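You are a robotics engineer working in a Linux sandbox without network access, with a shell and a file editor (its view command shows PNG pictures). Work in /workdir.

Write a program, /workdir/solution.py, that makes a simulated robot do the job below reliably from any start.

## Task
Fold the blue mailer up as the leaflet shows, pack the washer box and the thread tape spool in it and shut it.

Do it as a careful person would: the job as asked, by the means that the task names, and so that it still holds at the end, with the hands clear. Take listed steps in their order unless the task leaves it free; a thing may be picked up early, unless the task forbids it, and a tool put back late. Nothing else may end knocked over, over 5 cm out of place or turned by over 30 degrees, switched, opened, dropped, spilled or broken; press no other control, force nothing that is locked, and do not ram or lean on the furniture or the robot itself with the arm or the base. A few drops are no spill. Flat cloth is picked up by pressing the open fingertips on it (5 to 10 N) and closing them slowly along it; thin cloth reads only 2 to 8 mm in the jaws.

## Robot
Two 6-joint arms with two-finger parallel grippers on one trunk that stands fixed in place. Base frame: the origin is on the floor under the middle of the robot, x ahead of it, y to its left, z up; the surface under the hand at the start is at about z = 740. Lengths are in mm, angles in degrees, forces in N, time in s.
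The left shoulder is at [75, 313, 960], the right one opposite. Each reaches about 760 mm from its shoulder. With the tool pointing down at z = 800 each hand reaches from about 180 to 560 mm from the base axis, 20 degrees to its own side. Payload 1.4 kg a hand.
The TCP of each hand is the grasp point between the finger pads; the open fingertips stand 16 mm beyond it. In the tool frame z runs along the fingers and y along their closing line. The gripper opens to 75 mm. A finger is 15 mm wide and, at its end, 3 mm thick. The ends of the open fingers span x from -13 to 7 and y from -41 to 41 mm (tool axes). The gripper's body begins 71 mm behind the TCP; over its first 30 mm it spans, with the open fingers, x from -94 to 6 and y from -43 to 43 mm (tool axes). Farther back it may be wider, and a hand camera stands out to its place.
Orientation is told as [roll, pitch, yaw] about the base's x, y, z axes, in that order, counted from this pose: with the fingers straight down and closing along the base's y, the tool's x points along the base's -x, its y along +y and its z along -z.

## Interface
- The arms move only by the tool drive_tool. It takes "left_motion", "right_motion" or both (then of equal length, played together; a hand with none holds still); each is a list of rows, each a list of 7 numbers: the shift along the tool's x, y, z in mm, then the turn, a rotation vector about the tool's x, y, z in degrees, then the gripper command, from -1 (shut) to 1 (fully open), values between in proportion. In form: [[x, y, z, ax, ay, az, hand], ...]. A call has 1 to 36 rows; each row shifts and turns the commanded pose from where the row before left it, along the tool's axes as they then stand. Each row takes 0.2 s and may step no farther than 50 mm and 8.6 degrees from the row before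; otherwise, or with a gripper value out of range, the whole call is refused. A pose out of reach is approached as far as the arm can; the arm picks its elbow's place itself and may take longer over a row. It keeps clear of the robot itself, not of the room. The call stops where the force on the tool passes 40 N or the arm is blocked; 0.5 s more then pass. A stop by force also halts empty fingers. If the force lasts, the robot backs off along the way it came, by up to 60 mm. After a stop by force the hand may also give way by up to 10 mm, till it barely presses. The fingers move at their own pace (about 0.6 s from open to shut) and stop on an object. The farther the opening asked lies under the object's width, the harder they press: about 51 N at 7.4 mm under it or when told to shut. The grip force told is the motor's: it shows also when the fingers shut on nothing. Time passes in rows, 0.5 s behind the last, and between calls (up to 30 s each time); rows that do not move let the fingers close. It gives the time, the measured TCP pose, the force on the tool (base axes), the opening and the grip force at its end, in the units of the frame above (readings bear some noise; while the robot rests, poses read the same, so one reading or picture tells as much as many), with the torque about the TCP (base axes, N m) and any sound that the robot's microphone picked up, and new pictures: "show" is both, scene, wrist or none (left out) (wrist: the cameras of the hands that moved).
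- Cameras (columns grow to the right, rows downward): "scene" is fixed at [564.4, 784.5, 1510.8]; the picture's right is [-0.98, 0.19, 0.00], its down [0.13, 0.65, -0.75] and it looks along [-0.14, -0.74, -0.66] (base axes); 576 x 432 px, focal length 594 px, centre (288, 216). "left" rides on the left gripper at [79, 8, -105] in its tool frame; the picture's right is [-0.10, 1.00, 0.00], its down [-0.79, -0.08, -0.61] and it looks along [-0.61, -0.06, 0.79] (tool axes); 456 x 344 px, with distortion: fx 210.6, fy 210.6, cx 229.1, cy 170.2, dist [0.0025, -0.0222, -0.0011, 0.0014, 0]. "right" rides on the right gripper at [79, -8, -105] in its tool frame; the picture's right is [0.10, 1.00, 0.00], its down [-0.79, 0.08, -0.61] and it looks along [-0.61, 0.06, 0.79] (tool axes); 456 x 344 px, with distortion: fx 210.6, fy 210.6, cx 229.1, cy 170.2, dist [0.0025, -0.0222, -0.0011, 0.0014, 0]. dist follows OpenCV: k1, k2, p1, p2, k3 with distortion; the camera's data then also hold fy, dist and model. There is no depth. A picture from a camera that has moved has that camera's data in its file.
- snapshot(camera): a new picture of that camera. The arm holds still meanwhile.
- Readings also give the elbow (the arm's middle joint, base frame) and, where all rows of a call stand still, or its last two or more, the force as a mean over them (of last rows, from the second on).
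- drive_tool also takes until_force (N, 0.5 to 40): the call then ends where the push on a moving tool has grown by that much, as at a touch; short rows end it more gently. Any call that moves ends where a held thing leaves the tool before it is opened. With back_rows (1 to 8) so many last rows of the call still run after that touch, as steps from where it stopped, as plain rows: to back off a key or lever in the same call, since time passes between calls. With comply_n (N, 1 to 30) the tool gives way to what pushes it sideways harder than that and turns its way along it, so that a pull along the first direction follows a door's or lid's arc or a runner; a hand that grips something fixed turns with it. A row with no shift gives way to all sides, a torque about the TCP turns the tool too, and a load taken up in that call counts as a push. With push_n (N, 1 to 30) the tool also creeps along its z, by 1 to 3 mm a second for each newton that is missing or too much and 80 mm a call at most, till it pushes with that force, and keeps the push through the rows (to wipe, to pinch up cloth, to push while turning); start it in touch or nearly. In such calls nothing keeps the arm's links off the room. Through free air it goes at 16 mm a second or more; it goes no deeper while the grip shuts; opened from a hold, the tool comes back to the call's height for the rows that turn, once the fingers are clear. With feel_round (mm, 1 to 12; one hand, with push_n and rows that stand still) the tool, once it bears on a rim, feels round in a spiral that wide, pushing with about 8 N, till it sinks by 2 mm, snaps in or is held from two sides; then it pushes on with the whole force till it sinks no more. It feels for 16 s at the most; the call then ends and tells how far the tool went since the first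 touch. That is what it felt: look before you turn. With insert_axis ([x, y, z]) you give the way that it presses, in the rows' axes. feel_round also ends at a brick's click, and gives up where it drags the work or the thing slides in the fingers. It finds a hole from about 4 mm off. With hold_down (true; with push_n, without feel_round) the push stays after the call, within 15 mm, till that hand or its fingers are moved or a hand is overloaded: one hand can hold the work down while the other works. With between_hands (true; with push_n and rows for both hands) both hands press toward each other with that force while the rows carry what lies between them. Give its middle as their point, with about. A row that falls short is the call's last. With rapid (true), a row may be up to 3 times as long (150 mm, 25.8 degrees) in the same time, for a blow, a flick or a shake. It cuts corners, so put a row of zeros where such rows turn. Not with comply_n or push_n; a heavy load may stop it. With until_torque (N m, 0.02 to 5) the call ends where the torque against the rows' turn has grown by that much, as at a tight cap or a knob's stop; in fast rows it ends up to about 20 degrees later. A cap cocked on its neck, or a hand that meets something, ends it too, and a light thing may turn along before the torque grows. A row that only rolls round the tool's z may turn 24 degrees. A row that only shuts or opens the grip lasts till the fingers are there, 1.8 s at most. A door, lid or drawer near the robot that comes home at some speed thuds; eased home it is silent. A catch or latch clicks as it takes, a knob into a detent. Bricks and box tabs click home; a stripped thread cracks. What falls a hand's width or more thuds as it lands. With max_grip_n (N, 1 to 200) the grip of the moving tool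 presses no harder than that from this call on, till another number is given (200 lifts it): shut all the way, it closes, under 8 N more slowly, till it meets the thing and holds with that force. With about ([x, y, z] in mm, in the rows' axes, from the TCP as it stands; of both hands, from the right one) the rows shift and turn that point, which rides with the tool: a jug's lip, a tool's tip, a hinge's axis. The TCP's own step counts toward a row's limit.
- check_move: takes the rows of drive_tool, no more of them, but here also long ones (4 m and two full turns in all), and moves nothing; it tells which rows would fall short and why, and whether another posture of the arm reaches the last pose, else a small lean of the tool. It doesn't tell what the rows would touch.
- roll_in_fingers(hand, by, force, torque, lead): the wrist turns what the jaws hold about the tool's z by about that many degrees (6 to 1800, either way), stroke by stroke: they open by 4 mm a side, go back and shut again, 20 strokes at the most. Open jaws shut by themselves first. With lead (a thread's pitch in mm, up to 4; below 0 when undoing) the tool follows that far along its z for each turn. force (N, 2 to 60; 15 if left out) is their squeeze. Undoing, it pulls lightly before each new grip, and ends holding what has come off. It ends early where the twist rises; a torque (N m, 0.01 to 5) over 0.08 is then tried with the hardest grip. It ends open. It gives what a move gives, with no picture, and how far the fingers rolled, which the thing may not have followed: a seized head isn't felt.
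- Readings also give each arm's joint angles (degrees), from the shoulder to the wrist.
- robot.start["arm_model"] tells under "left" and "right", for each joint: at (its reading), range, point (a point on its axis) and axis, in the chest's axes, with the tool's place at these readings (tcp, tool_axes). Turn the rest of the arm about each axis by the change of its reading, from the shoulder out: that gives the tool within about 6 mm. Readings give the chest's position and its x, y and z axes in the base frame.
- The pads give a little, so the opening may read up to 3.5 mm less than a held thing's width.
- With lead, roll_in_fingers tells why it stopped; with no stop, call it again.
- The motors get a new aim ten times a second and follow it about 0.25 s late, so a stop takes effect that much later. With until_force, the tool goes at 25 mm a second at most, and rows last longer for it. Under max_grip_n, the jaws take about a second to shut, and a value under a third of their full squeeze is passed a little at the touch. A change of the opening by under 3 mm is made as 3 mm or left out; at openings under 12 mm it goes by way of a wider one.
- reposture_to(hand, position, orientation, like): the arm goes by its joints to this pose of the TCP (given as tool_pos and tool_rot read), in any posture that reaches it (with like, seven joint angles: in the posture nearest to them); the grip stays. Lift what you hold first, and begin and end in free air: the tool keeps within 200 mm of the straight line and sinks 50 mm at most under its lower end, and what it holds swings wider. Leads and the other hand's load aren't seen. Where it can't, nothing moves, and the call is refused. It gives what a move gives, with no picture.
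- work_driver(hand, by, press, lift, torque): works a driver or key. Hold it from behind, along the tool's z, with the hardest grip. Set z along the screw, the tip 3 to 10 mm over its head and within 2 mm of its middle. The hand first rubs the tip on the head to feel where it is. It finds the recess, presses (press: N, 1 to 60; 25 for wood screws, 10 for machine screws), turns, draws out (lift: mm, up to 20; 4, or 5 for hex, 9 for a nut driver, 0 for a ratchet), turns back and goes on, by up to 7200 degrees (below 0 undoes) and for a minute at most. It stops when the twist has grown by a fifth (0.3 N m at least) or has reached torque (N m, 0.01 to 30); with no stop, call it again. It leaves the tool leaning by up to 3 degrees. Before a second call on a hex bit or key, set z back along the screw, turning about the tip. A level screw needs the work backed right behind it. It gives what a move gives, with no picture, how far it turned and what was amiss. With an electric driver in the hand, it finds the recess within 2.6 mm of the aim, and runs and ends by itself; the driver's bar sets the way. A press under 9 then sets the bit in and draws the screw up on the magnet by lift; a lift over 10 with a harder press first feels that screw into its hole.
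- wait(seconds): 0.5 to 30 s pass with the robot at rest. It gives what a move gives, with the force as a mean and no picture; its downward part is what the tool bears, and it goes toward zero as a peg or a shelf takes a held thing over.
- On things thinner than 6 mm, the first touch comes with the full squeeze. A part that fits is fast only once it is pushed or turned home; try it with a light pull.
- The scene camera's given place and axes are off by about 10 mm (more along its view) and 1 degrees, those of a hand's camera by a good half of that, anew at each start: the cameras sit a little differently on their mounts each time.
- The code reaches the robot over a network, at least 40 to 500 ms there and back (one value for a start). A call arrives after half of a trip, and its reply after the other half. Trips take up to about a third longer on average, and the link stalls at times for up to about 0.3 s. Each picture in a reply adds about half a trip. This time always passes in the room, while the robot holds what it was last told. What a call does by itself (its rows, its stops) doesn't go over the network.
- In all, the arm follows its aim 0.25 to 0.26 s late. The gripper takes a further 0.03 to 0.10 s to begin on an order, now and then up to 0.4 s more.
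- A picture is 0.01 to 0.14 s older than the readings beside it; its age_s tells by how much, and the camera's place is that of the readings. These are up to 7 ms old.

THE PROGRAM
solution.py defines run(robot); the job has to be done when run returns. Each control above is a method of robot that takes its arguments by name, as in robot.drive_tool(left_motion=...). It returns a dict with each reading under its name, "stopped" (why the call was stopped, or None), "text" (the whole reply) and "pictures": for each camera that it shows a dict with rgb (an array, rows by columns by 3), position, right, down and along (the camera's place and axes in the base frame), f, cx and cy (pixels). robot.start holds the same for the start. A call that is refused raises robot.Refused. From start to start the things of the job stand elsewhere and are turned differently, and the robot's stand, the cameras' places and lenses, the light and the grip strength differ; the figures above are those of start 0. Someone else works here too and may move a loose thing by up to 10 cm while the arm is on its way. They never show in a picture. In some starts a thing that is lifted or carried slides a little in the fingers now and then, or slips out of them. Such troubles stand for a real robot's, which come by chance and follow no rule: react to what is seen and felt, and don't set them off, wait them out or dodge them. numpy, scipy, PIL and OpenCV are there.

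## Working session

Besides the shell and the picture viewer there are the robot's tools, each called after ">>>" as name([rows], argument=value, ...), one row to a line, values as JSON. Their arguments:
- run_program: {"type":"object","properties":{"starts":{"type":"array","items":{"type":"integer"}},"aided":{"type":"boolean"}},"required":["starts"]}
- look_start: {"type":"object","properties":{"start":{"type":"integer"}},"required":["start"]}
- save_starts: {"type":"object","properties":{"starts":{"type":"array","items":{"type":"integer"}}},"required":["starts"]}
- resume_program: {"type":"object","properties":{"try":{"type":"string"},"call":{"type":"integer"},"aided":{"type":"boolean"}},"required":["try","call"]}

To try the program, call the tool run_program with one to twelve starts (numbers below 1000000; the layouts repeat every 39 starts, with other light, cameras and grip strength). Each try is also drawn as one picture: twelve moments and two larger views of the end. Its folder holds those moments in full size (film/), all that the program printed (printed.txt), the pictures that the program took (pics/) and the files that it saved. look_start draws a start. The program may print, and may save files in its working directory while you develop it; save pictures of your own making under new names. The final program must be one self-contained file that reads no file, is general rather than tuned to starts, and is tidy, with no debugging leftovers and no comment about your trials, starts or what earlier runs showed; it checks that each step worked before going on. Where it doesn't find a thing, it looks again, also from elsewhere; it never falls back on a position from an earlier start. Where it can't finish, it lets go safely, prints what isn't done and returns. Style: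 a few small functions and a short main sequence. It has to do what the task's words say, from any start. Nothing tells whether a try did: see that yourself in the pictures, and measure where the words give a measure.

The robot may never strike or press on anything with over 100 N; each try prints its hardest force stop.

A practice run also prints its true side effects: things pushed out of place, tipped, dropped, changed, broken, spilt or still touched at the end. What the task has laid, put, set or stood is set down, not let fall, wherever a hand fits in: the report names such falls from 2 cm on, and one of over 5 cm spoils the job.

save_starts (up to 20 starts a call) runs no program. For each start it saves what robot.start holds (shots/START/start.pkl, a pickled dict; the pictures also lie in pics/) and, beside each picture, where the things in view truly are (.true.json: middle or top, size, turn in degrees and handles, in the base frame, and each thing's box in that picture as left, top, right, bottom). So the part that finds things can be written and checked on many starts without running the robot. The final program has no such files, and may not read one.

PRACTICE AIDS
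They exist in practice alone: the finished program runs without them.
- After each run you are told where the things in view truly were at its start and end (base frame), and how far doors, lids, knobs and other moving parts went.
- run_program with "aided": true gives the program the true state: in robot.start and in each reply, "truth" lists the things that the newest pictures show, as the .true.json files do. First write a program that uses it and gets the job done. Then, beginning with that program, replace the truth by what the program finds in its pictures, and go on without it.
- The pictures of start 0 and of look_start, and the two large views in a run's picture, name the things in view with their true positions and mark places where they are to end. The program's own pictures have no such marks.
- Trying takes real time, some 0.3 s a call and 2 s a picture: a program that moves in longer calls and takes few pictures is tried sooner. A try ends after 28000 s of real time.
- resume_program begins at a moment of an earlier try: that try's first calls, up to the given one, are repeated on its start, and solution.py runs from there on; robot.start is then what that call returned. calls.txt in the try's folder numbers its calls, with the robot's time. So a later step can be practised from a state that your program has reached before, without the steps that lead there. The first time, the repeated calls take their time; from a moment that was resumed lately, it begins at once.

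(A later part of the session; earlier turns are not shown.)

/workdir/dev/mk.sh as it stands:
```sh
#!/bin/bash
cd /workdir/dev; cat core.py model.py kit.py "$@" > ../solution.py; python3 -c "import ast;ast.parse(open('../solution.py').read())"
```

>>> run_program(starts=[33,72,111,150,2,4], aided=true)

```text
start 33: the program ran to its end; ended at 621 s after 211 calls; force stops 0; side effects: none; picture: runs/072_start33/film.png
truly, at the start (base frame, mm): blue mailer middle [437.0, 83.0, 741.0], turned -90.0 degrees; washer box middle [489.0, 586.0, 749.0], turned 142.0 degrees; blue mailer inside top [441.0, 83.0, 743.0], turned -90.0 degrees; thread tape spool middle [429.0, 409.0, 748.0], turned 73.0 degrees; blue mailer right inner wall middle [436.0, -98.0, 741.0], turned to 0.0 degrees (shut 90.0, open 0.0); blue mailer right wall top middle [436.0, -67.0, 741.0], turned to 0.0 degrees (shut 90.0, open 0.0); blue mailer right front ear middle [355.0, -25.0, 741.0], turned to -0.0 degrees (shut 90.0, open 0.0); blue mailer right outer wall middle [436.0, -34.0, 741.0], turned to -0.0 degrees (shut 90.0, open 0.0); blue mailer right back ear middle [518.0, -26.0, 741.0], turned to 0.0 degrees (shut 90.0, open 0.0)
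truly, at the end (base frame, mm): blue mailer right wall top middle [419.0, -90.0, 799.0], turned to 93.2 degrees (shut 90.0, open 0.0); blue mailer left wall top middle [430.0, 80.0, 799.0], turned to 92.7 degrees (shut 90.0, open 0.0); blue mailer right outer wall middle [419.0, -94.0, 771.0], turned to 89.5 degrees (shut 90.0, open 0.0); blue mailer right inner wall middle [420.0, -87.0, 771.0], turned to 86.1 degrees (shut 90.0, open 0.0); blue mailer right lid wing middle [421.0, -80.0, 776.0], turned to 95.8 degrees (shut 90.0, open 0.0); blue mailer left outer wall middle [430.0, 83.0, 771.0], turned to 89.5 degrees (shut 90.0, open 0.0); blue mailer left inner wall middle [430.0, 76.0, 771.0], turned to 86.6 degrees (shut 90.0, open 0.0); blue mailer lid middle [425.0, -5.0, 797.0], turned to 91.3 degrees (shut 90.0, open 0.0); blue mailer front wall middle [370.0, -2.0, 770.0], turned to 89.2 degrees (shut 90.0, open 0.0)
truly, parts that move: blue mailer right inner wall turns from 90 (shut) to 0 (open) degrees: 0 at the start, 0 to 110.4 on the way, 86.1 at the end; blue mailer right wall top turns from 90 (shut) to 0 (open) degrees: 0 at the start, -0.2 to 98.7 on the way, 93.2 at the end; blue mailer right front ear turns from 90 (shut) to 0 (open) degrees: -0 at the start, -4.9 to 159.6 on the way, 89.5 at the end; blue mailer right outer wall turns from 90 (shut) to 0 (open) degrees: -0 at the start, -0.3 to 90.2 on the way, 89.5 at the end; blue mailer right back ear turns from 90 (shut) to 0 (open) degrees: 0 at the start, -3.7 to 151.5 on the way, 89.5 at the end; blue mailer left inner wall turns from 90 (shut) to 0 (open) degrees: 0 at the start, 0 to 103.5 on the way, 86.6 at the end; blue mailer left wall top turns from 90 (shut) to 0 (open) degrees: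 0 at the start, -0.3 to 94.2 on the way, 92.7 at the end; blue mailer left front ear turns from 90 (shut) to 0 (open) degrees: -0 at the start, -4.9 to 150.4 on the way, 89.5 at the end
TROUBLE fold_second_wing a wing doesn't stay in

start 72: the program ran to its end; ended at 633 s after 209 calls; force stops 0; side effects: none; picture: runs/072_start72/film.png
truly, at the start (base frame, mm): blue mailer middle [437.0, 83.0, 741.0], turned -90.0 degrees; washer box middle [489.0, 586.0, 749.0], turned 142.0 degrees; blue mailer inside top [441.0, 83.0, 743.0], turned -90.0 degrees; thread tape spool middle [429.0, 409.0, 748.0], turned 73.0 degrees; blue mailer right inner wall middle [436.0, -98.0, 741.0], turned to 0.0 degrees (shut 90.0, open 0.0); blue mailer right wall top middle [436.0, -67.0, 741.0], turned to 0.0 degrees (shut 90.0, open 0.0); blue mailer right front ear middle [355.0, -25.0, 741.0], turned to -0.0 degrees (shut 90.0, open 0.0); blue mailer right outer wall middle [436.0, -34.0, 741.0], turned to -0.0 degrees (shut 90.0, open 0.0); blue mailer right back ear middle [518.0, -26.0, 741.0], turned to 0.0 degrees (shut 90.0, open 0.0)
truly, at the end (base frame, mm): blue mailer right wall top middle [402.0, -92.0, 799.0], turned to 92.8 degrees (shut 90.0, open 0.0); blue mailer left wall top middle [411.0, 78.0, 799.0], turned to 91.9 degrees (shut 90.0, open 0.0); blue mailer right outer wall middle [401.0, -96.0, 771.0], turned to 89.5 degrees (shut 90.0, open 0.0); blue mailer right inner wall middle [402.0, -89.0, 771.0], turned to 86.5 degrees (shut 90.0, open 0.0); blue mailer right lid wing middle [403.0, -82.0, 776.0], turned to 95.7 degrees (shut 90.0, open 0.0); blue mailer left outer wall middle [411.0, 81.0, 771.0],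 turned to 89.5 degrees (shut 90.0, open 0.0); blue mailer left inner wall middle [410.0, 74.0, 771.0], turned to 87.4 degrees (shut 90.0, open 0.0); blue mailer left lid wing middle [411.0, 68.0, 776.0], turned to 93.1 degrees (shut 90.0, open 0.0); blue mailer lid middle [406.0, -7.0, 797.0], turned to 91.3 degrees (shut 90.0, open 0.0); blue mailer front wall middle [352.0, -5.0, 770.0], turned to 89.2 degrees (shut 90.0, open 0.0)
truly, parts that move: blue mailer right inner wall turns from 90 (shut) to 0 (open) degrees: 0 at the start, 0 to 109.5 on the way, 86.5 at the end; blue mailer right wall top turns from 90 (shut) to 0 (open) degrees: 0 at the start, -0.2 to 98.8 on the way, 92.8 at the end; blue mailer right front ear turns from 90 (shut) to 0 (open) degrees: -0 at the start, -4.4 to 157.6 on the way, 89.5 at the end; blue mailer right outer wall turns from 90 (shut) to 0 (open) degrees: -0 at the start, -0.3 to 90.4 on the way, 89.5 at the end; blue mailer right back ear turns from 90 (shut) to 0 (open) degrees: 0 at the start, -3.6 to 153.1 on the way, 89.5 at the end; blue mailer left inner wall turns from 90 (shut) to 0 (open) degrees: 0 at the start, 0 to 110.5 on the way, 87.4 at the end; blue mailer left wall top turns from 90 (shut) to 0 (open) degrees: 0 at the start, -0.4 to 92.3 on the way, 91.9 at the end; blue mailer left front ear turns from 90 (shut) to 0 (open) degrees: -0 at the start, -4.4 to 155.7 on the way, 89.5 at the end

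start 111: the program ran to its end; ended at 567 s after 212 calls; force stops 0; side effects: none; picture: runs/072_start111/film.png
truly, at the start (base frame, mm): blue mailer middle [437.0, 83.0, 741.0], turned -90.0 degrees; washer box middle [489.0, 586.0, 749.0], turned 142.0 degrees; blue mailer inside top [441.0, 83.0, 743.0], turned -90.0 degrees; thread tape spool middle [429.0, 409.0, 748.0], turned 73.0 degrees; blue mailer right inner wall middle [436.0, -98.0, 741.0], turned to 0.0 degrees (shut 90.0, open 0.0); blue mailer right wall top middle [436.0, -67.0, 741.0], turned to 0.0 degrees (shut 90.0, open 0.0); blue mailer right front ear middle [355.0, -25.0, 741.0], turned to -0.0 degrees (shut 90.0, open 0.0); blue mailer right outer wall middle [436.0, -34.0, 741.0], turned to -0.0 degrees (shut 90.0, open 0.0); blue mailer right back ear middle [518.0, -26.0, 741.0], turned to 0.0 degrees (shut 90.0, open 0.0)
truly, at the end (base frame, mm): blue mailer right wall top middle [407.0, -83.0, 799.0], turned to 93.1 degrees (shut 90.0, open 0.0); blue mailer left wall top middle [415.0, 87.0, 799.0], turned to 92.6 degrees (shut 90.0, open 0.0); blue mailer right outer wall middle [407.0, -87.0, 771.0], turned to 89.5 degrees (shut 90.0, open 0.0); blue mailer left outer wall middle [415.0, 90.0, 771.0], turned to 89.5 degrees (shut 90.0, open 0.0); blue mailer right inner wall middle [407.0, -79.0, 771.0], turned to 86.2 degrees (shut 90.0, open 0.0); blue mailer right lid wing middle [408.0, -73.0, 776.0], turned to 96.8 degrees (shut 90.0, open 0.0); blue mailer left inner wall middle [415.0, 83.0, 771.0], turned to 86.7 degrees (shut 90.0, open 0.0); blue mailer left lid wing middle [415.0, 77.0, 776.0], turned to 94.0 degrees (shut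 90.0, open 0.0); blue mailer lid middle [411.0, 2.0, 797.0], turned to 91.3 degrees (shut 90.0, open 0.0); blue mailer front wall middle [357.0, 5.0, 770.0], turned to 89.2 degrees (shut 90.0, open 0.0)
truly, parts that move: blue mailer right inner wall turns from 90 (shut) to 0 (open) degrees: 0 at the start, 0 to 107.7 on the way, 86.2 at the end; blue mailer right wall top turns from 90 (shut) to 0 (open) degrees: 0 at the start, -0.2 to 98.9 on the way, 93.1 at the end; blue mailer right front ear turns from 90 (shut) to 0 (open) degrees: -0 at the start, -5.1 to 157.5 on the way, 89.5 at the end; blue mailer right outer wall turns from 90 (shut) to 0 (open) degrees: -0 at the start, -0.3 to 90.4 on the way, 89.5 at the end; blue mailer right back ear turns from 90 (shut) to 0 (open) degrees: 0 at the start, -5 to 154.5 on the way, 89.5 at the end; blue mailer left inner wall turns from 90 (shut) to 0 (open) degrees: 0 at the start, 0 to 111 on the way, 86.7 at the end; blue mailer left wall top turns from 90 (shut) to 0 (open) degrees: 0 at the start, -0.4 to 94.2 on the way, 92.6 at the end; blue mailer left front ear turns from 90 (shut) to 0 (open) degrees: -0 at the start, -5.1 to 147.8 on the way, 89.5 at the end

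start 150: the program ran to its end; ended at 580 s after 198 calls; force stops 0; side effects: none; picture: runs/072_start150/film.png
truly, at the start (base frame, mm): blue mailer middle [437.0, 83.0, 741.0], turned -90.0 degrees; washer box middle [489.0, 586.0, 749.0], turned 142.0 degrees; blue mailer inside top [441.0, 83.0, 743.0], turned -90.0 degrees; thread tape spool middle [429.0, 409.0, 748.0], turned 73.0 degrees; blue mailer right inner wall middle [436.0, -98.0, 741.0], turned to 0.0 degrees (shut 90.0, open 0.0); blue mailer right wall top middle [436.0, -67.0, 741.0], turned to 0.0 degrees (shut 90.0, open 0.0); blue mailer right front ear middle [355.0, -25.0, 741.0], turned to -0.0 degrees (shut 90.0, open 0.0); blue mailer right outer wall middle [436.0, -34.0, 741.0], turned to -0.0 degrees (shut 90.0, open 0.0); blue mailer right back ear middle [518.0, -26.0, 741.0], turned to 0.0 degrees (shut 90.0, open 0.0)
truly, at the end (base frame, mm): blue mailer left wall top middle [409.0, 91.0, 799.0], turned to 92.5 degrees (shut 90.0, open 0.0); blue mailer right wall top middle [396.0, -79.0, 799.0], turned to 92.9 degrees (shut 90.0, open 0.0); blue mailer left outer wall middle [409.0, 95.0, 771.0], turned to 89.5 degrees (shut 90.0, open 0.0); blue mailer right outer wall middle [396.0, -82.0, 771.0], turned to 89.5 degrees (shut 90.0, open 0.0); blue mailer left inner wall middle [409.0, 88.0, 771.0], turned to 86.8 degrees (shut 90.0, open 0.0); blue mailer left lid wing middle [409.0, 81.0, 776.0], turned to 94.6 degrees (shut 90.0, open 0.0); blue mailer right inner wall middle [396.0, -75.0, 771.0], turned to 86.3 degrees (shut 90.0, open 0.0); blue mailer right lid wing middle [397.0, -68.0, 776.0], turned to 95.4 degrees (shut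 90.0, open 0.0); blue mailer lid middle [403.0, 6.0, 797.0], turned to 91.2 degrees (shut 90.0, open 0.0); blue mailer front wall middle [348.0, 11.0, 770.0], turned to 89.2 degrees (shut 90.0, open 0.0)
truly, parts that move: blue mailer right inner wall turns from 90 (shut) to 0 (open) degrees: 0 at the start, 0 to 99.5 on the way, 86.3 at the end; blue mailer right wall top turns from 90 (shut) to 0 (open) degrees: 0 at the start, -0.2 to 99 on the way, 92.9 at the end; blue mailer right front ear turns from 90 (shut) to 0 (open) degrees: -0 at the start, -4.9 to 158.8 on the way, 89.5 at the end; blue mailer right outer wall turns from 90 (shut) to 0 (open) degrees: -0 at the start, -0.3 to 90.4 on the way, 89.5 at the end; blue mailer right back ear turns from 90 (shut) to 0 (open) degrees: 0 at the start, -3.7 to 153.3 on the way, 89.5 at the end; blue mailer left inner wall turns from 90 (shut) to 0 (open) degrees: 0 at the start, 0 to 104.1 on the way, 86.8 at the end; blue mailer left wall top turns from 90 (shut) to 0 (open) degrees: 0 at the start, -0.3 to 93 on the way, 92.5 at the end; blue mailer left front ear turns from 90 (shut) to 0 (open) degrees: -0 at the start, -4.9 to 151.6 on the way, 89.5 at the end

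start 2: the program ran to its end; ended at 564 s after 211 calls; force stops 0; side effects: none; picture: runs/072_start2/film.png
truly, at the start (base frame, mm): blue mailer middle [339.0, -33.0, 741.0], turned -106.0 degrees; washer box middle [510.0, 216.0, 749.0], turned -42.0 degrees; blue mailer inside top [343.0, -34.0, 743.0], turned -106.0 degrees; thread tape spool middle [591.0, 116.0, 748.0], turned 61.0 degrees; blue mailer right outer wall middle [308.0, -146.0, 741.0], turned to -0.0 degrees (shut 90.0, open 0.0); blue mailer right wall top middle [299.0, -177.0, 741.0], turned to 0.0 degrees (shut 90.0, open 0.0); blue mailer right front ear middle [231.0, -115.0, 741.0], turned to -0.0 degrees (shut 90.0, open 0.0); blue mailer right back ear middle [389.0, -160.0, 741.0], turned to 0.0 degrees (shut 90.0, open 0.0); blue mailer right inner wall middle [290.0, -208.0, 741.0], turned to 0.0 degrees (shut 90.0, open 0.0); blue mailer front wall middle [260.0, -10.0, 741.0], turned to 0.0 degrees (shut 90.0, open 0.0); blue mailer back wall middle [420.0, -56.0, 741.0], turned to -0.0 degrees (shut 90.0, open 0.0); blue mailer right lid wing middle [472.0, -172.0, 741.0], turned to 0.0 degrees (shut 90.0, open 0.0); blue mailer lid middle [498.0, -78.0, 741.0], turned to -0.0 degrees (shut 90.0, open 0.0); blue mailer left outer wall middle [371.0, 80.0, 741.0], turned to -0.0 degrees (shut 90.0, open 0.0); blue mailer left front ear middle [290.0, 94.0, 741.0], turned to -0.0 degrees (shut 90.0, open 0.0); blue mailer left back ear middle [448.0, 49.0, 741.0], turned to 0.0 degrees (shut 90.0, open 0.0)
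truly, at the end (base frame, mm): blue mailer right wall top middle [402.0, -31.0, 799.0], turned to 92.9 degrees (shut 90.0, open 0.0); blue mailer left wall top middle [393.0, 139.0, 799.0], turned to 92.8 degrees (shut 90.0, open 0.0); blue mailer right outer wall middle [402.0, -34.0, 771.0], turned to 89.5 degrees (shut 90.0, open 0.0); blue mailer left outer wall middle [393.0, 143.0, 771.0], turned to 89.5 degrees (shut 90.0, open 0.0); blue mailer right inner wall middle [401.0, -27.0, 771.0], turned to 86.4 degrees (shut 90.0, open 0.0); blue mailer right lid wing middle [402.0, -21.0, 776.0], turned to 93.4 degrees (shut 90.0, open 0.0); blue mailer left inner wall middle [393.0, 135.0, 771.0], turned to 86.5 degrees (shut 90.0, open 0.0); blue mailer left lid wing middle [394.0, 129.0, 776.0], turned to 94.8 degrees (shut 90.0, open 0.0); blue mailer lid middle [398.0, 54.0, 797.0], turned to 91.3 degrees (shut 90.0, open 0.0); blue mailer front wall middle [343.0, 51.0, 770.0], turned to 89.2 degrees (shut 90.0, open 0.0); blue mailer back wall middle [451.0, 57.0, 771.0], turned to 91.2 degrees (shut 90.0, open 0.0); leaflet middle [656.0, -288.0, 873.0], turned -139.0 degrees; yellow dish towel middle [762.0, 28.0, 769.0], its own corners [[805.0, -91.0, 746.0], [768.0, 11.0, 741.0], [741.0, 117.0, 741.0], [828.0, 49.0, 741.0]], 16% lying open
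truly, parts that move: blue mailer right outer wall turns from 90 (shut) to 0 (open) degrees: -0 at the start, -0 to 90.4 on the way, 89.5 at the end; blue mailer right wall top turns from 90 (shut) to 0 (open) degrees: 0 at the start, -0.2 to 99.1 on the way, 92.9 at the end; blue mailer right front ear turns from 90 (shut) to 0 (open) degrees: -0 at the start, -4.6 to 158.6 on the way, 89.5 at the end; blue mailer right back ear turns from 90 (shut) to 0 (open) degrees: 0 at the start, -3.6 to 153.2 on the way, 89.5 at the end; blue mailer right inner wall turns from 90 (shut) to 0 (open) degrees: 0 at the start, 0 to 110.3 on the way, 86.4 at the end; blue mailer front wall turns from 90 (shut) to 0 (open) degrees: 0 at the start, 0 to 138.1 on the way, 89.2 at the end; blue mailer back wall turns from 90 (shut) to 0 (open) degrees: -0 at the start, -0 to 137.4 on the way, 91.2 at the end; blue mailer right lid wing turns from 90 (shut) to 0 (open) degrees: 0 at the start, -1.2 to 164.1 on the way, 93.4 at the end

start 4: the program ran to its end; ended at 687 s after 266 calls; force stops 0; side effects: none; picture: runs/072_start4/film.png
truly, at the start (base frame, mm): blue mailer middle [519.0, -269.0, 741.0], turned 121.0 degrees; washer box middle [595.0, 117.0, 749.0], turned 22.0 degrees; blue mailer inside top [515.0, -271.0, 743.0], turned 121.0 degrees; thread tape spool middle [679.0, -20.0, 748.0], turned 55.0 degrees; blue mailer right lid wing middle [327.0, -271.0, 741.0], turned to 0.0 degrees (shut 90.0, open 0.0); blue mailer right back ear middle [393.0, -218.0, 741.0], turned to 0.0 degrees (shut 90.0, open 0.0); blue mailer lid middle [378.0, -354.0, 741.0], turned to -0.0 degrees (shut 90.0, open 0.0); blue mailer tuck flap middle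 [312.0, -395.0, 741.0], turned to -0.0 degrees (shut 90.0, open 0.0); blue mailer back wall middle [448.0, -312.0, 741.0], turned to -0.0 degrees (shut 90.0, open 0.0); blue mailer right outer wall middle [458.0, -168.0, 741.0], turned to -0.0 degrees (shut 90.0, open 0.0); blue mailer right wall top middle [441.0, -141.0, 741.0], turned to 0.0 degrees (shut 90.0, open 0.0); blue mailer right inner wall middle [424.0, -114.0, 741.0], turned to 0.0 degrees (shut 90.0, open 0.0); blue mailer left lid wing middle [429.0, -438.0, 741.0], turned to 0.0 degrees (shut 90.0, open 0.0); blue mailer left back ear middle [505.0, -404.0, 741.0], turned to 0.0 degrees (shut 90.0, open 0.0); blue mailer right front ear middle [532.0, -134.0, 741.0], turned to -0.0 degrees (shut 90.0, open 0.0); blue mailer front wall middle [589.0, -226.0, 741.0], turned to 0.0 degrees (shut 90.0, open 0.0)
truly, at the end (base frame, mm): blue mailer right wall top middle [409.0, -169.0, 799.0], turned to 92.8 degrees (shut 90.0, open 0.0); blue mailer left wall top middle [429.0, 0.0, 799.0], turned to 92.4 degrees (shut 90.0, open 0.0); blue mailer right outer wall middle [408.0, -173.0, 771.0], turned to 89.5 degrees (shut 90.0, open 0.0); blue mailer right lid wing middle [410.0, -160.0, 776.0], turned to 93.1 degrees (shut 90.0, open 0.0); blue mailer right inner wall middle [409.0, -165.0, 771.0], turned to 86.5 degrees (shut 90.0, open 0.0); blue mailer left outer wall middle [430.0, 3.0, 771.0], turned to 89.5 degrees (shut 90.0, open 0.0); blue mailer left inner wall middle [429.0, -4.0, 771.0], turned to 86.9 degrees (shut 90.0, open 0.0); blue mailer left lid wing middle [429.0, -10.0, 776.0], turned to 93.7 degrees (shut 90.0, open 0.0); blue mailer lid middle [419.0, -85.0, 797.0], turned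 to 91.5 degrees (shut 90.0, open 0.0); blue mailer front wall middle [365.0, -78.0, 770.0], turned to 89.3 degrees (shut 90.0, open 0.0); blue mailer back wall middle [472.0, -91.0, 771.0], turned to 91.1 degrees (shut 90.0, open 0.0)
truly, parts that move: blue mailer right lid wing turns from 90 (shut) to 0 (open) degrees: 0 at the start, -1.4 to 161.8 on the way, 93.1 at the end; blue mailer right back ear turns from 90 (shut) to 0 (open) degrees: 0 at the start, -3.7 to 157.5 on the way, 89.5 at the end; blue mailer lid turns from 90 (shut) to 0 (open) degrees: -0 at the start, -1.4 to 91.5 on the way, 91.5 at the end; blue mailer tuck flap turns from 90 (shut) to 0 (open) degrees: -0 at the start, -1.5 to 114.6 on the way, 88.1 at the end; blue mailer back wall turns from 90 (shut) to 0 (open) degrees: -0 at the start, -0 to 137.6 on the way, 91.1 at the end; blue mailer right outer wall turns from 90 (shut) to 0 (open) degrees: -0 at the start, -0.8 to 90.4 on the way, 89.5 at the end; blue mailer right wall top turns from 90 (shut) to 0 (open) degrees: 0 at the start, -0.4 to 99.2 on the way, 92.8 at the end; blue mailer right inner wall turns from 90 (shut) to 0 (open) degrees: 0 at the start, 0 to 109 on the way, 86.5 at the end
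TROUBLE fold_first_wing a wing doesn't stay in
TROUBLE fold_flap the flap doesn't stay bent
```

```bash
cd /workdir; ls -la src; wc -l src/*.py; cat src/mk.sh
```

```text
total 288
drwxr-xr-x 3 agent agent  4096 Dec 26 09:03 .
drwxr-xr-x 9 agent agent  4096 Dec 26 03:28 ..
-rw-r--r-- 1 agent agent  6234 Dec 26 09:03 cell.py
-rw-r--r-- 1 agent agent  9808 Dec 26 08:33 core.py
-rw-r--r-- 1 agent agent  7091 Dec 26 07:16 dev.py
-rw-r--r-- 1 agent agent  4045 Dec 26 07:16 dry.py
-rwxr-xr-x 1 agent agent   262 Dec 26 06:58 lg.sh
-rw-r--r-- 1 agent agent   606 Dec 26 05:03 lk.py
-rwxr-xr-x 1 agent agent   171 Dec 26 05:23 lt.sh
-rwxr-xr-x 1 agent agent   251 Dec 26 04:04 mk.sh
-rw-r--r-- 1 agent agent  3543 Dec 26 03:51 model.py
drwxr-xr-x 2 agent agent  4096 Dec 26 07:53 old
-rw-r--r-- 1 agent agent  1349 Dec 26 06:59 rows.py
-rw-r--r-- 1 agent agent 39285 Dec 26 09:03 steps.py
-rw-r--r-- 1 agent agent   518 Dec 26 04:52 steps_list.txt
-rw-r--r-- 1 agent agent  1184 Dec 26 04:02 t1.py
-rw-r--r-- 1 agent agent   465 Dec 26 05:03 t10.py
-rw-r--r-- 1 agent agent   216 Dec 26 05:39 t11.py
-rw-r--r-- 1 agent agent   602 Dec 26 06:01 t12.py
-rw-r--r-- 1 agent agent  1184 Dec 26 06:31 t13.py
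-rw-r--r-- 1 agent agent   979 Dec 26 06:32 t14.py
-rw-r--r-- 1 agent agent  1035 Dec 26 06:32 t15.py
-rw-r--r-- 1 agent agent   491 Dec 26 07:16 t16.py
-rw-r--r-- 1 agent agent   798 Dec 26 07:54 t17.py
-rw-r--r-- 1 agent agent   470 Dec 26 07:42 t18.py
-rw-r--r-- 1 agent agent   975 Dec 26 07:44 t19.py
-rw-r--r-- 1 agent agent   568 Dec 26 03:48 t2.py
-rw-r--r-- 1 agent agent   722 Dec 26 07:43 t20.py
-rw-r--r-- 1 agent agent  1066 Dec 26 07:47 t21.py
-rw-r--r-- 1 agent agent   252 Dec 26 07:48 t22.py
-rw-r--r-- 1 agent agent   652 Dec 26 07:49 t23.py
-rw-r--r-- 1 agent agent  1485 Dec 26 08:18 t24.py
-rw-r--r-- 1 agent agent   494 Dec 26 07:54 t25.py
-rw-r--r-- 1 agent agent   489 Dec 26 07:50 t26.py
-rw-r--r-- 1 agent agent   453 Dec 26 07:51 t27.py
-rw-r--r-- 1 agent agent   666 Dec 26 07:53 t28.py
-rw-r--r-- 1 agent agent   387 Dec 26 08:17 t29.py
-rw-r--r-- 1 agent agent  3519 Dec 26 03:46 t3.py
-rw-r--r-- 1 agent agent   360 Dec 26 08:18 t30.py
-rw-r--r-- 1 agent agent  1309 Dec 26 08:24 t31.py
-rw-r--r-- 1 agent agent  1648 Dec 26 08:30 t32.py
-rw-r--r-- 1 agent agent   721 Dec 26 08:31 t33.py
-rw-r--r-- 1 agent agent   800 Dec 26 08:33 t34.py
-rw-r--r-- 1 agent agent   757 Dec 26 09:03 t35.py
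-rw-r--r-- 1 agent agent  1120 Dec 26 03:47 t4.py
-rw-r--r-- 1 agent agent   649 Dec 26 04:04 t5.py
-rw-r--r-- 1 agent agent   772 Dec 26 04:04 t6.py
-rw-r--r-- 1 agent agent   981 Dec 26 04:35 t7.py
-rw-r--r-- 1 agent agent   643 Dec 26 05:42 t8.py
-rw-r--r-- 1 agent agent   857 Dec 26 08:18 t9.py
-rw-r--r-- 1 agent agent  1623 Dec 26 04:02 tv.py
-rw-r--r-- 1 agent agent 18682 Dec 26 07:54 vision.py
-rw-r--r-- 1 agent agent   251 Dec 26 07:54 x1.py
-rw-r--r-- 1 agent agent  1112 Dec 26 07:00 x2.py
-rw-r--r-- 1 agent agent   858 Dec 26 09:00 x3.py
   131 src/cell.py
   243 src/core.py
   120 src/dev.py
    60 src/dry.py
     7 src/lk.py
    77 src/model.py
    31 src/rows.py
   796 src/steps.py
    12 src/t1.py
     7 src/t10.py
     3 src/t11.py
     8 src/t12.py
    25 src/t13.py
    15 src/t14.py
    17 src/t15.py
    11 src/t16.py
    15 src/t17.py
     9 src/t18.py
    17 src/t19.py
     8 src/t2.py
    10 src/t20.py
    16 src/t21.py
     5 src/t22.py
    12 src/t23.py
    24 src/t24.py
     6 src/t25.py
     9 src/t26.py
     9 src/t27.py
    10 src/t28.py
     7 src/t29.py
    47 src/t3.py
     7 src/t30.py
    15 src/t31.py
    22 src/t32.py
    10 src/t33.py
    11 src/t34.py
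     7 src/t35.py
    13 src/t4.py
     9 src/t5.py
    14 src/t6.py
    13 src/t7.py
     8 src/t8.py
    13 src/t9.py
    27 src/tv.py
   351 src/vision.py
     4 src/x1.py
    18 src/x2.py
    19 src/x3.py
  2328 total
#!/bin/bash
# mk.sh [experiment.py]: builds solution.py (with the dev harness if an experiment is given)
cd /workdir/src
cat core.py model.py vision.py cell.py steps.py ${1:+dev.py} $1 > ../solution.py
python3 -c "exec(open('../solution.py').read())"
```

```bash
cd /workdir/src; cat core.py
```

```text
import re
from contextlib import suppress
from copy import copy
from functools import cached_property
from itertools import product

import cv2
import numpy as np
from numpy.linalg import inv, norm
from scipy.spatial.transform import Rotation

TABLE = 740.0
UP = np.array([0, 0, 1.0])


# ---------------------------------------------------------------- geometry

def sin(degrees):
    return np.sin(np.radians(degrees))


def cos(degrees):
    return np.cos(np.radians(degrees))


def unit(v):
    return np.asarray(v, float) / norm(v)


def turn(axis, degrees):
    return cv2.Rodrigues(np.radians(degrees) * np.asarray(axis, float))[0]


def rotvec(R):
    return Rotation.from_matrix(R).as_rotvec(degrees=True)


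def frame(R=np.eye(3), p=(0, 0, 0)):
    T = np.eye(4)
    T[:3, :3], T[:3, 3] = R, p
    return T


def twist(v):
    """The frame shifted by v[:3] (mm) and turned by the rotation vector v[3:] (degrees)."""
    return frame(turn(v[3:], 1), v[:3])


def hinge(point, axis, degrees):
    """The turn about an axis through this point."""
    R = turn(axis, degrees)
    return frame(R, point - R @ point)


def flat(x, y, yaw):
    """A frame that lies on the table."""
    return frame(turn(UP, yaw), [x, y, TABLE])


def place(T):
    """x, y and yaw of a frame."""
    return np.array([T[0, 3], T[1, 3], np.degrees(np.arctan2(T[1, 0], T[0, 0]))])


def apply(T, points):
    return np.asarray(points, float) @ T[:3, :3].T + T[:3, 3]


def tilted(angle):
    """The direction that leans from the vertical toward x by this angle."""
    return np.array([sin(angle), 0, cos(angle)])


def pointing(z, x):
    """The orientation with the fingers along z and the camera's side toward x."""
    z = unit(z)
    x = unit(x - z * np.dot(x, z))
    return np.c_[x, np.cross(z, x), z]


# ---------------------------------------------------------------- arms
# A side, of the robot or of the mailer, is 1 (right) or -1 (left).

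NAME = {1: "right", -1: "left"}
JOINT_RANGE = np.array([[-148, 173], [-88, 118], [2, 175], [-88, 88], [2, 178], [-118, 118]], float)
JOINT_STIFFNESS = np.radians([80, 80, 80, 10, 10, 10]) * 1000      # N mm per degree
JOINT_LAG = np.array([.2, .65, .6, .3, .3, .35])                   # degrees that friction holds a joint back
TIP = frame(p=[0, 0, 16])                                          # the fingertips' frame in the tool's


def shoulder(side):
    return np.array([60, -300 * side, 960.])


def forward(side, q):
    """The fingertip frame at the joint angles q, and its Jacobian (mm and radians per radian)."""
    chain = (([0, 0, side], q[0], [20, 0, 0]), ([0, 1, 0], q[1], [0, 0, 264]),
             ([0, 1, 0], q[2] - 90, [245, 0, 60]), ([0, 1, 0], q[3], [74, 0, 0]),
             ([0, 0, -side], q[4] - 90, [0, 0, 0]), ([side, 0, 0], q[5], [182.3, 0, -44]))
    R, p, axes, points = np.eye(3), shoulder(side), [], []
    for axis, angle, link in chain:
        axes.append(R @ axis)
        points.append(p)
        R = R @ turn(axis, angle)
        p = p + R @ link
    return frame(R @ [[0, 0, 1], [0, 1, 0], [-1, 0, 0]], p), np.c_[np.cross(axes, p - np.array(points)), axes].T


def inverse(side, T, stretch=1):
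    """The joint angles that put the fingertip frame at T, or near it if the elbow's cosine would exceed stretch."""
    w, fore = apply(T, [-44, 0, -182.3]) - shoulder(side), np.hypot(245, 60)
    heading = np.degrees(np.arctan2(w[1], w[0]))
    R = turn(UP, -heading) @ T[:3, :3]
    pitch = 90 - np.degrees(np.arctan2(R[0, 2], -R[2, 2]))
    swing = np.degrees(np.arcsin(R[1, 2]))
    R = (turn([0, 1, 0], pitch) @ turn(UP, swing)).T @ R
    r, z = np.hypot(w[0], w[1]) - 20 - 74 * cos(pitch), w[2] + 74 * sin(pitch)
    bend = np.arccos(np.clip((r * r + z * z - 264 ** 2 - fore ** 2) / (2 * 264 * fore), -1, stretch))
    lean = np.degrees(np.arctan2(r, z) - np.arctan2(fore * np.sin(bend), 264 + fore * np.cos(bend)))
    elbow = np.degrees(bend + np.arctan2(60, 245))
    return np.array([side * heading, lean, elbow, pitch - lean - elbow + 90, 90 - side * swing,
                     side * np.degrees(np.arctan2(R[2, 1], R[1, 1]))])


FINGER = np.array([[0, 2, 8, 16, 26, 36, 46, 56, 87],              # from the tip: distance, thickness, width
                   [3, 3.4, 4.5, 5.9, 7.6, 11.6, 15.8, 20, 27], [10, 12, 18, 26, 35, 43, 52, 60, 78]]).T


def finger_parts(gap):
    """The fingers as convex sets of points in the fingertip frame."""
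    sections = np.array([[[6, gap / 2, -d], [6, gap / 2 + thick, -d], [6 - wide, gap / 2 + d / 22, -d]]
                         for d, thick, wide in FINGER])
    return [sections[i:i + 2].reshape(-1, 3) * [1, s, 1] for i in range(len(FINGER) - 1) for s in (1, -1)]


BLOCKS = np.array([[[-94, -43, -117], [6, 43, -87]], [[-76, -30, -240], [-12, 30, -117]],      # palm, wrist, camera,
                   [[60, -18, -146], [100, 18, -110]], [[-20, -44, -16], [6, 44, 0]],          # open fingers
                   [[-45, -53, -46], [6, 53, -16]], [[-72, -60, -87], [6, 60, -46]]])
HAND = [np.array(list(product(*np.linspace(low, high, 3).T))) for low, high in BLOCKS[:3]]


def outside(points, low, high):
    """How far the nearest of these points lies outside a block."""
    return norm(points - np.clip(points, low, high), axis=1).min()


def trunk_gap(T):
    return outside(apply(T, np.vstack(HAND)), [-90, -430, 815], [150, 430, 895])


def joint_leeway(side, T):
    """How many degrees the arm keeps at T from its joints' ends and from a stretched elbow."""
    q = inverse(side, T)
    return min(*(q - JOINT_RANGE[:, 0]), *(JOINT_RANGE[:, 1] - q), (q[2] - 22) / 2)


def leeway(side, T):
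    return min(joint_leeway(side, T), trunk_gap(T) / 2 - 20)


def clearance(T, points):
    """How far the open hand at T keeps from these points."""
    return min(outside(apply(inv(T), points), *block) for block in BLOCKS)


def camera_frame(picture):
    return frame(np.c_[picture["right"], picture["down"], picture["along"]], picture["position"])


class Aim:
    """Where the fingertips are to be, how far open, and the force and torque (N mm) that they are to exert."""

    def __init__(self, pose, gap, load=np.zeros(6), pace=30):
        self.pose, self.gap, self.load, self.pace = pose, gap, load, pace

    def shifted(self, by, pace=35):
        return Aim(frame(p=by) @ self.pose, self.gap, pace=pace)

    def backed(self, distance, pace=35):
        return self.shifted(-distance * self.pose[:3, 2], pace)

    def opened(self, gap):
        return Aim(self.pose, gap, pace=self.pace)


def aim(F, point, wrist, camera, gap=0, other=None, force=(0, 0, 0), torque=(0, 0, 0), pace=20):
    """An aim told in the frame F, which may be mirrored, by the directions in which wrist and camera lie.
    The point is between the fingertips or, given the direction of the other finger, at one of them."""
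    A = F[:3, :3]
    R, point = pointing(-A @ wrist, A @ camera), apply(F, point)
    if other is not None:
        point = point + R[:, 1] * np.sign(R[:, 1] @ A @ other) * gap / 2
    return Aim(frame(R, point), gap, np.r_[A @ force, np.linalg.det(A) * A @ torque], pace)


class Arm:
    """Turns aims into rows, making up for the joints' misreading, friction and softness."""

    def __init__(self, side, reply):
        self.side, self.name, self.errors, self.lead, self.cast = side, NAME[side], np.zeros(15), np.zeros(6), .31
        self.read(reply)
        self.restart(min(self.opening, 75))
        self.mount = self.told_mount = inv(self.reading) @ camera_frame(reply["pictures"][self.name])

    def read(self, reply):
        R = Rotation.from_euler("xyz", reply[self.name + "_tool_rot"], degrees=True).as_matrix()
        self.reading = frame(R @ np.diag([-1, 1, -1]), reply[self.name + "_tool_pos"]) @ TIP
        self.q, self.opening = inverse(self.side, self.reading), reply[self.name + "_opening"]

    def restart(self, gap, lead=0):
        """Goes on from where the arm is, which is commanded to be so far ahead."""
        self.command, self.wanted, self.aim = forward(self.side, self.q + lead)[0], self.q, Aim(self.pose(), gap)

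    def stand(self):
        """How the whole arm truly stands off its place."""
        return frame(p=shoulder(self.side)) @ twist(self.errors[6:12]) @ frame(p=-shoulder(self.side))

    def pose(self, q=None):
        return self.stand() @ forward(self.side, (self.q if q is None else q) + self.errors[:6])[0]

    def joints(self, pose):
        q = inverse(self.side, inv(self.stand()) @ pose, cos(10)) - self.errors[:6]
        return np.clip(q, *(JOINT_RANGE + [1, -1]).T)

    def count(self, aim):
        """How many rows the way to this aim takes."""
        way = inv(self.pose(self.wanted)) @ aim.pose
        turned = max(norm(rotvec(way[:3, :3])), *abs(self.joints(aim.pose) - self.wanted)[4:])
        return int(max(norm(way[:3, 3]) / aim.pace, turned / min(7, aim.pace / 2),
                       norm(aim.load[:3] - self.aim.load[:3]) / 3)) + 1

    def rows(self, aim, count):
        rows, ends = [], (np.r_[self.wanted, self.aim.load, self.aim.gap], np.r_[self.joints(aim.pose), aim.load, aim.gap])
        for q, load, gap in (np.split(v, [6, 12]) for v in np.linspace(*ends, count + 1)[1:]):
            self.lead = np.clip(self.lead + 4 * (q - self.wanted), -JOINT_LAG, JOINT_LAG)
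            strain = forward(self.side, q)[1].T @ load / JOINT_STIFFNESS
            step = TIP @ inv(self.command) @ forward(self.side, q + self.lead + strain)[0] @ inv(TIP)
            step = np.r_[step[:3, 3], rotvec(step[:3, :3])]
            step /= max(1, norm(step[:3]) / 49, norm(step[3:]) / 8.5)
            self.command, self.wanted = self.command @ inv(TIP) @ twist(step) @ TIP, q
            rows.append(np.r_[step, np.clip(gap / 37.5 - 1, -1, 1)].tolist())
        self.aim = aim
        return rows
```

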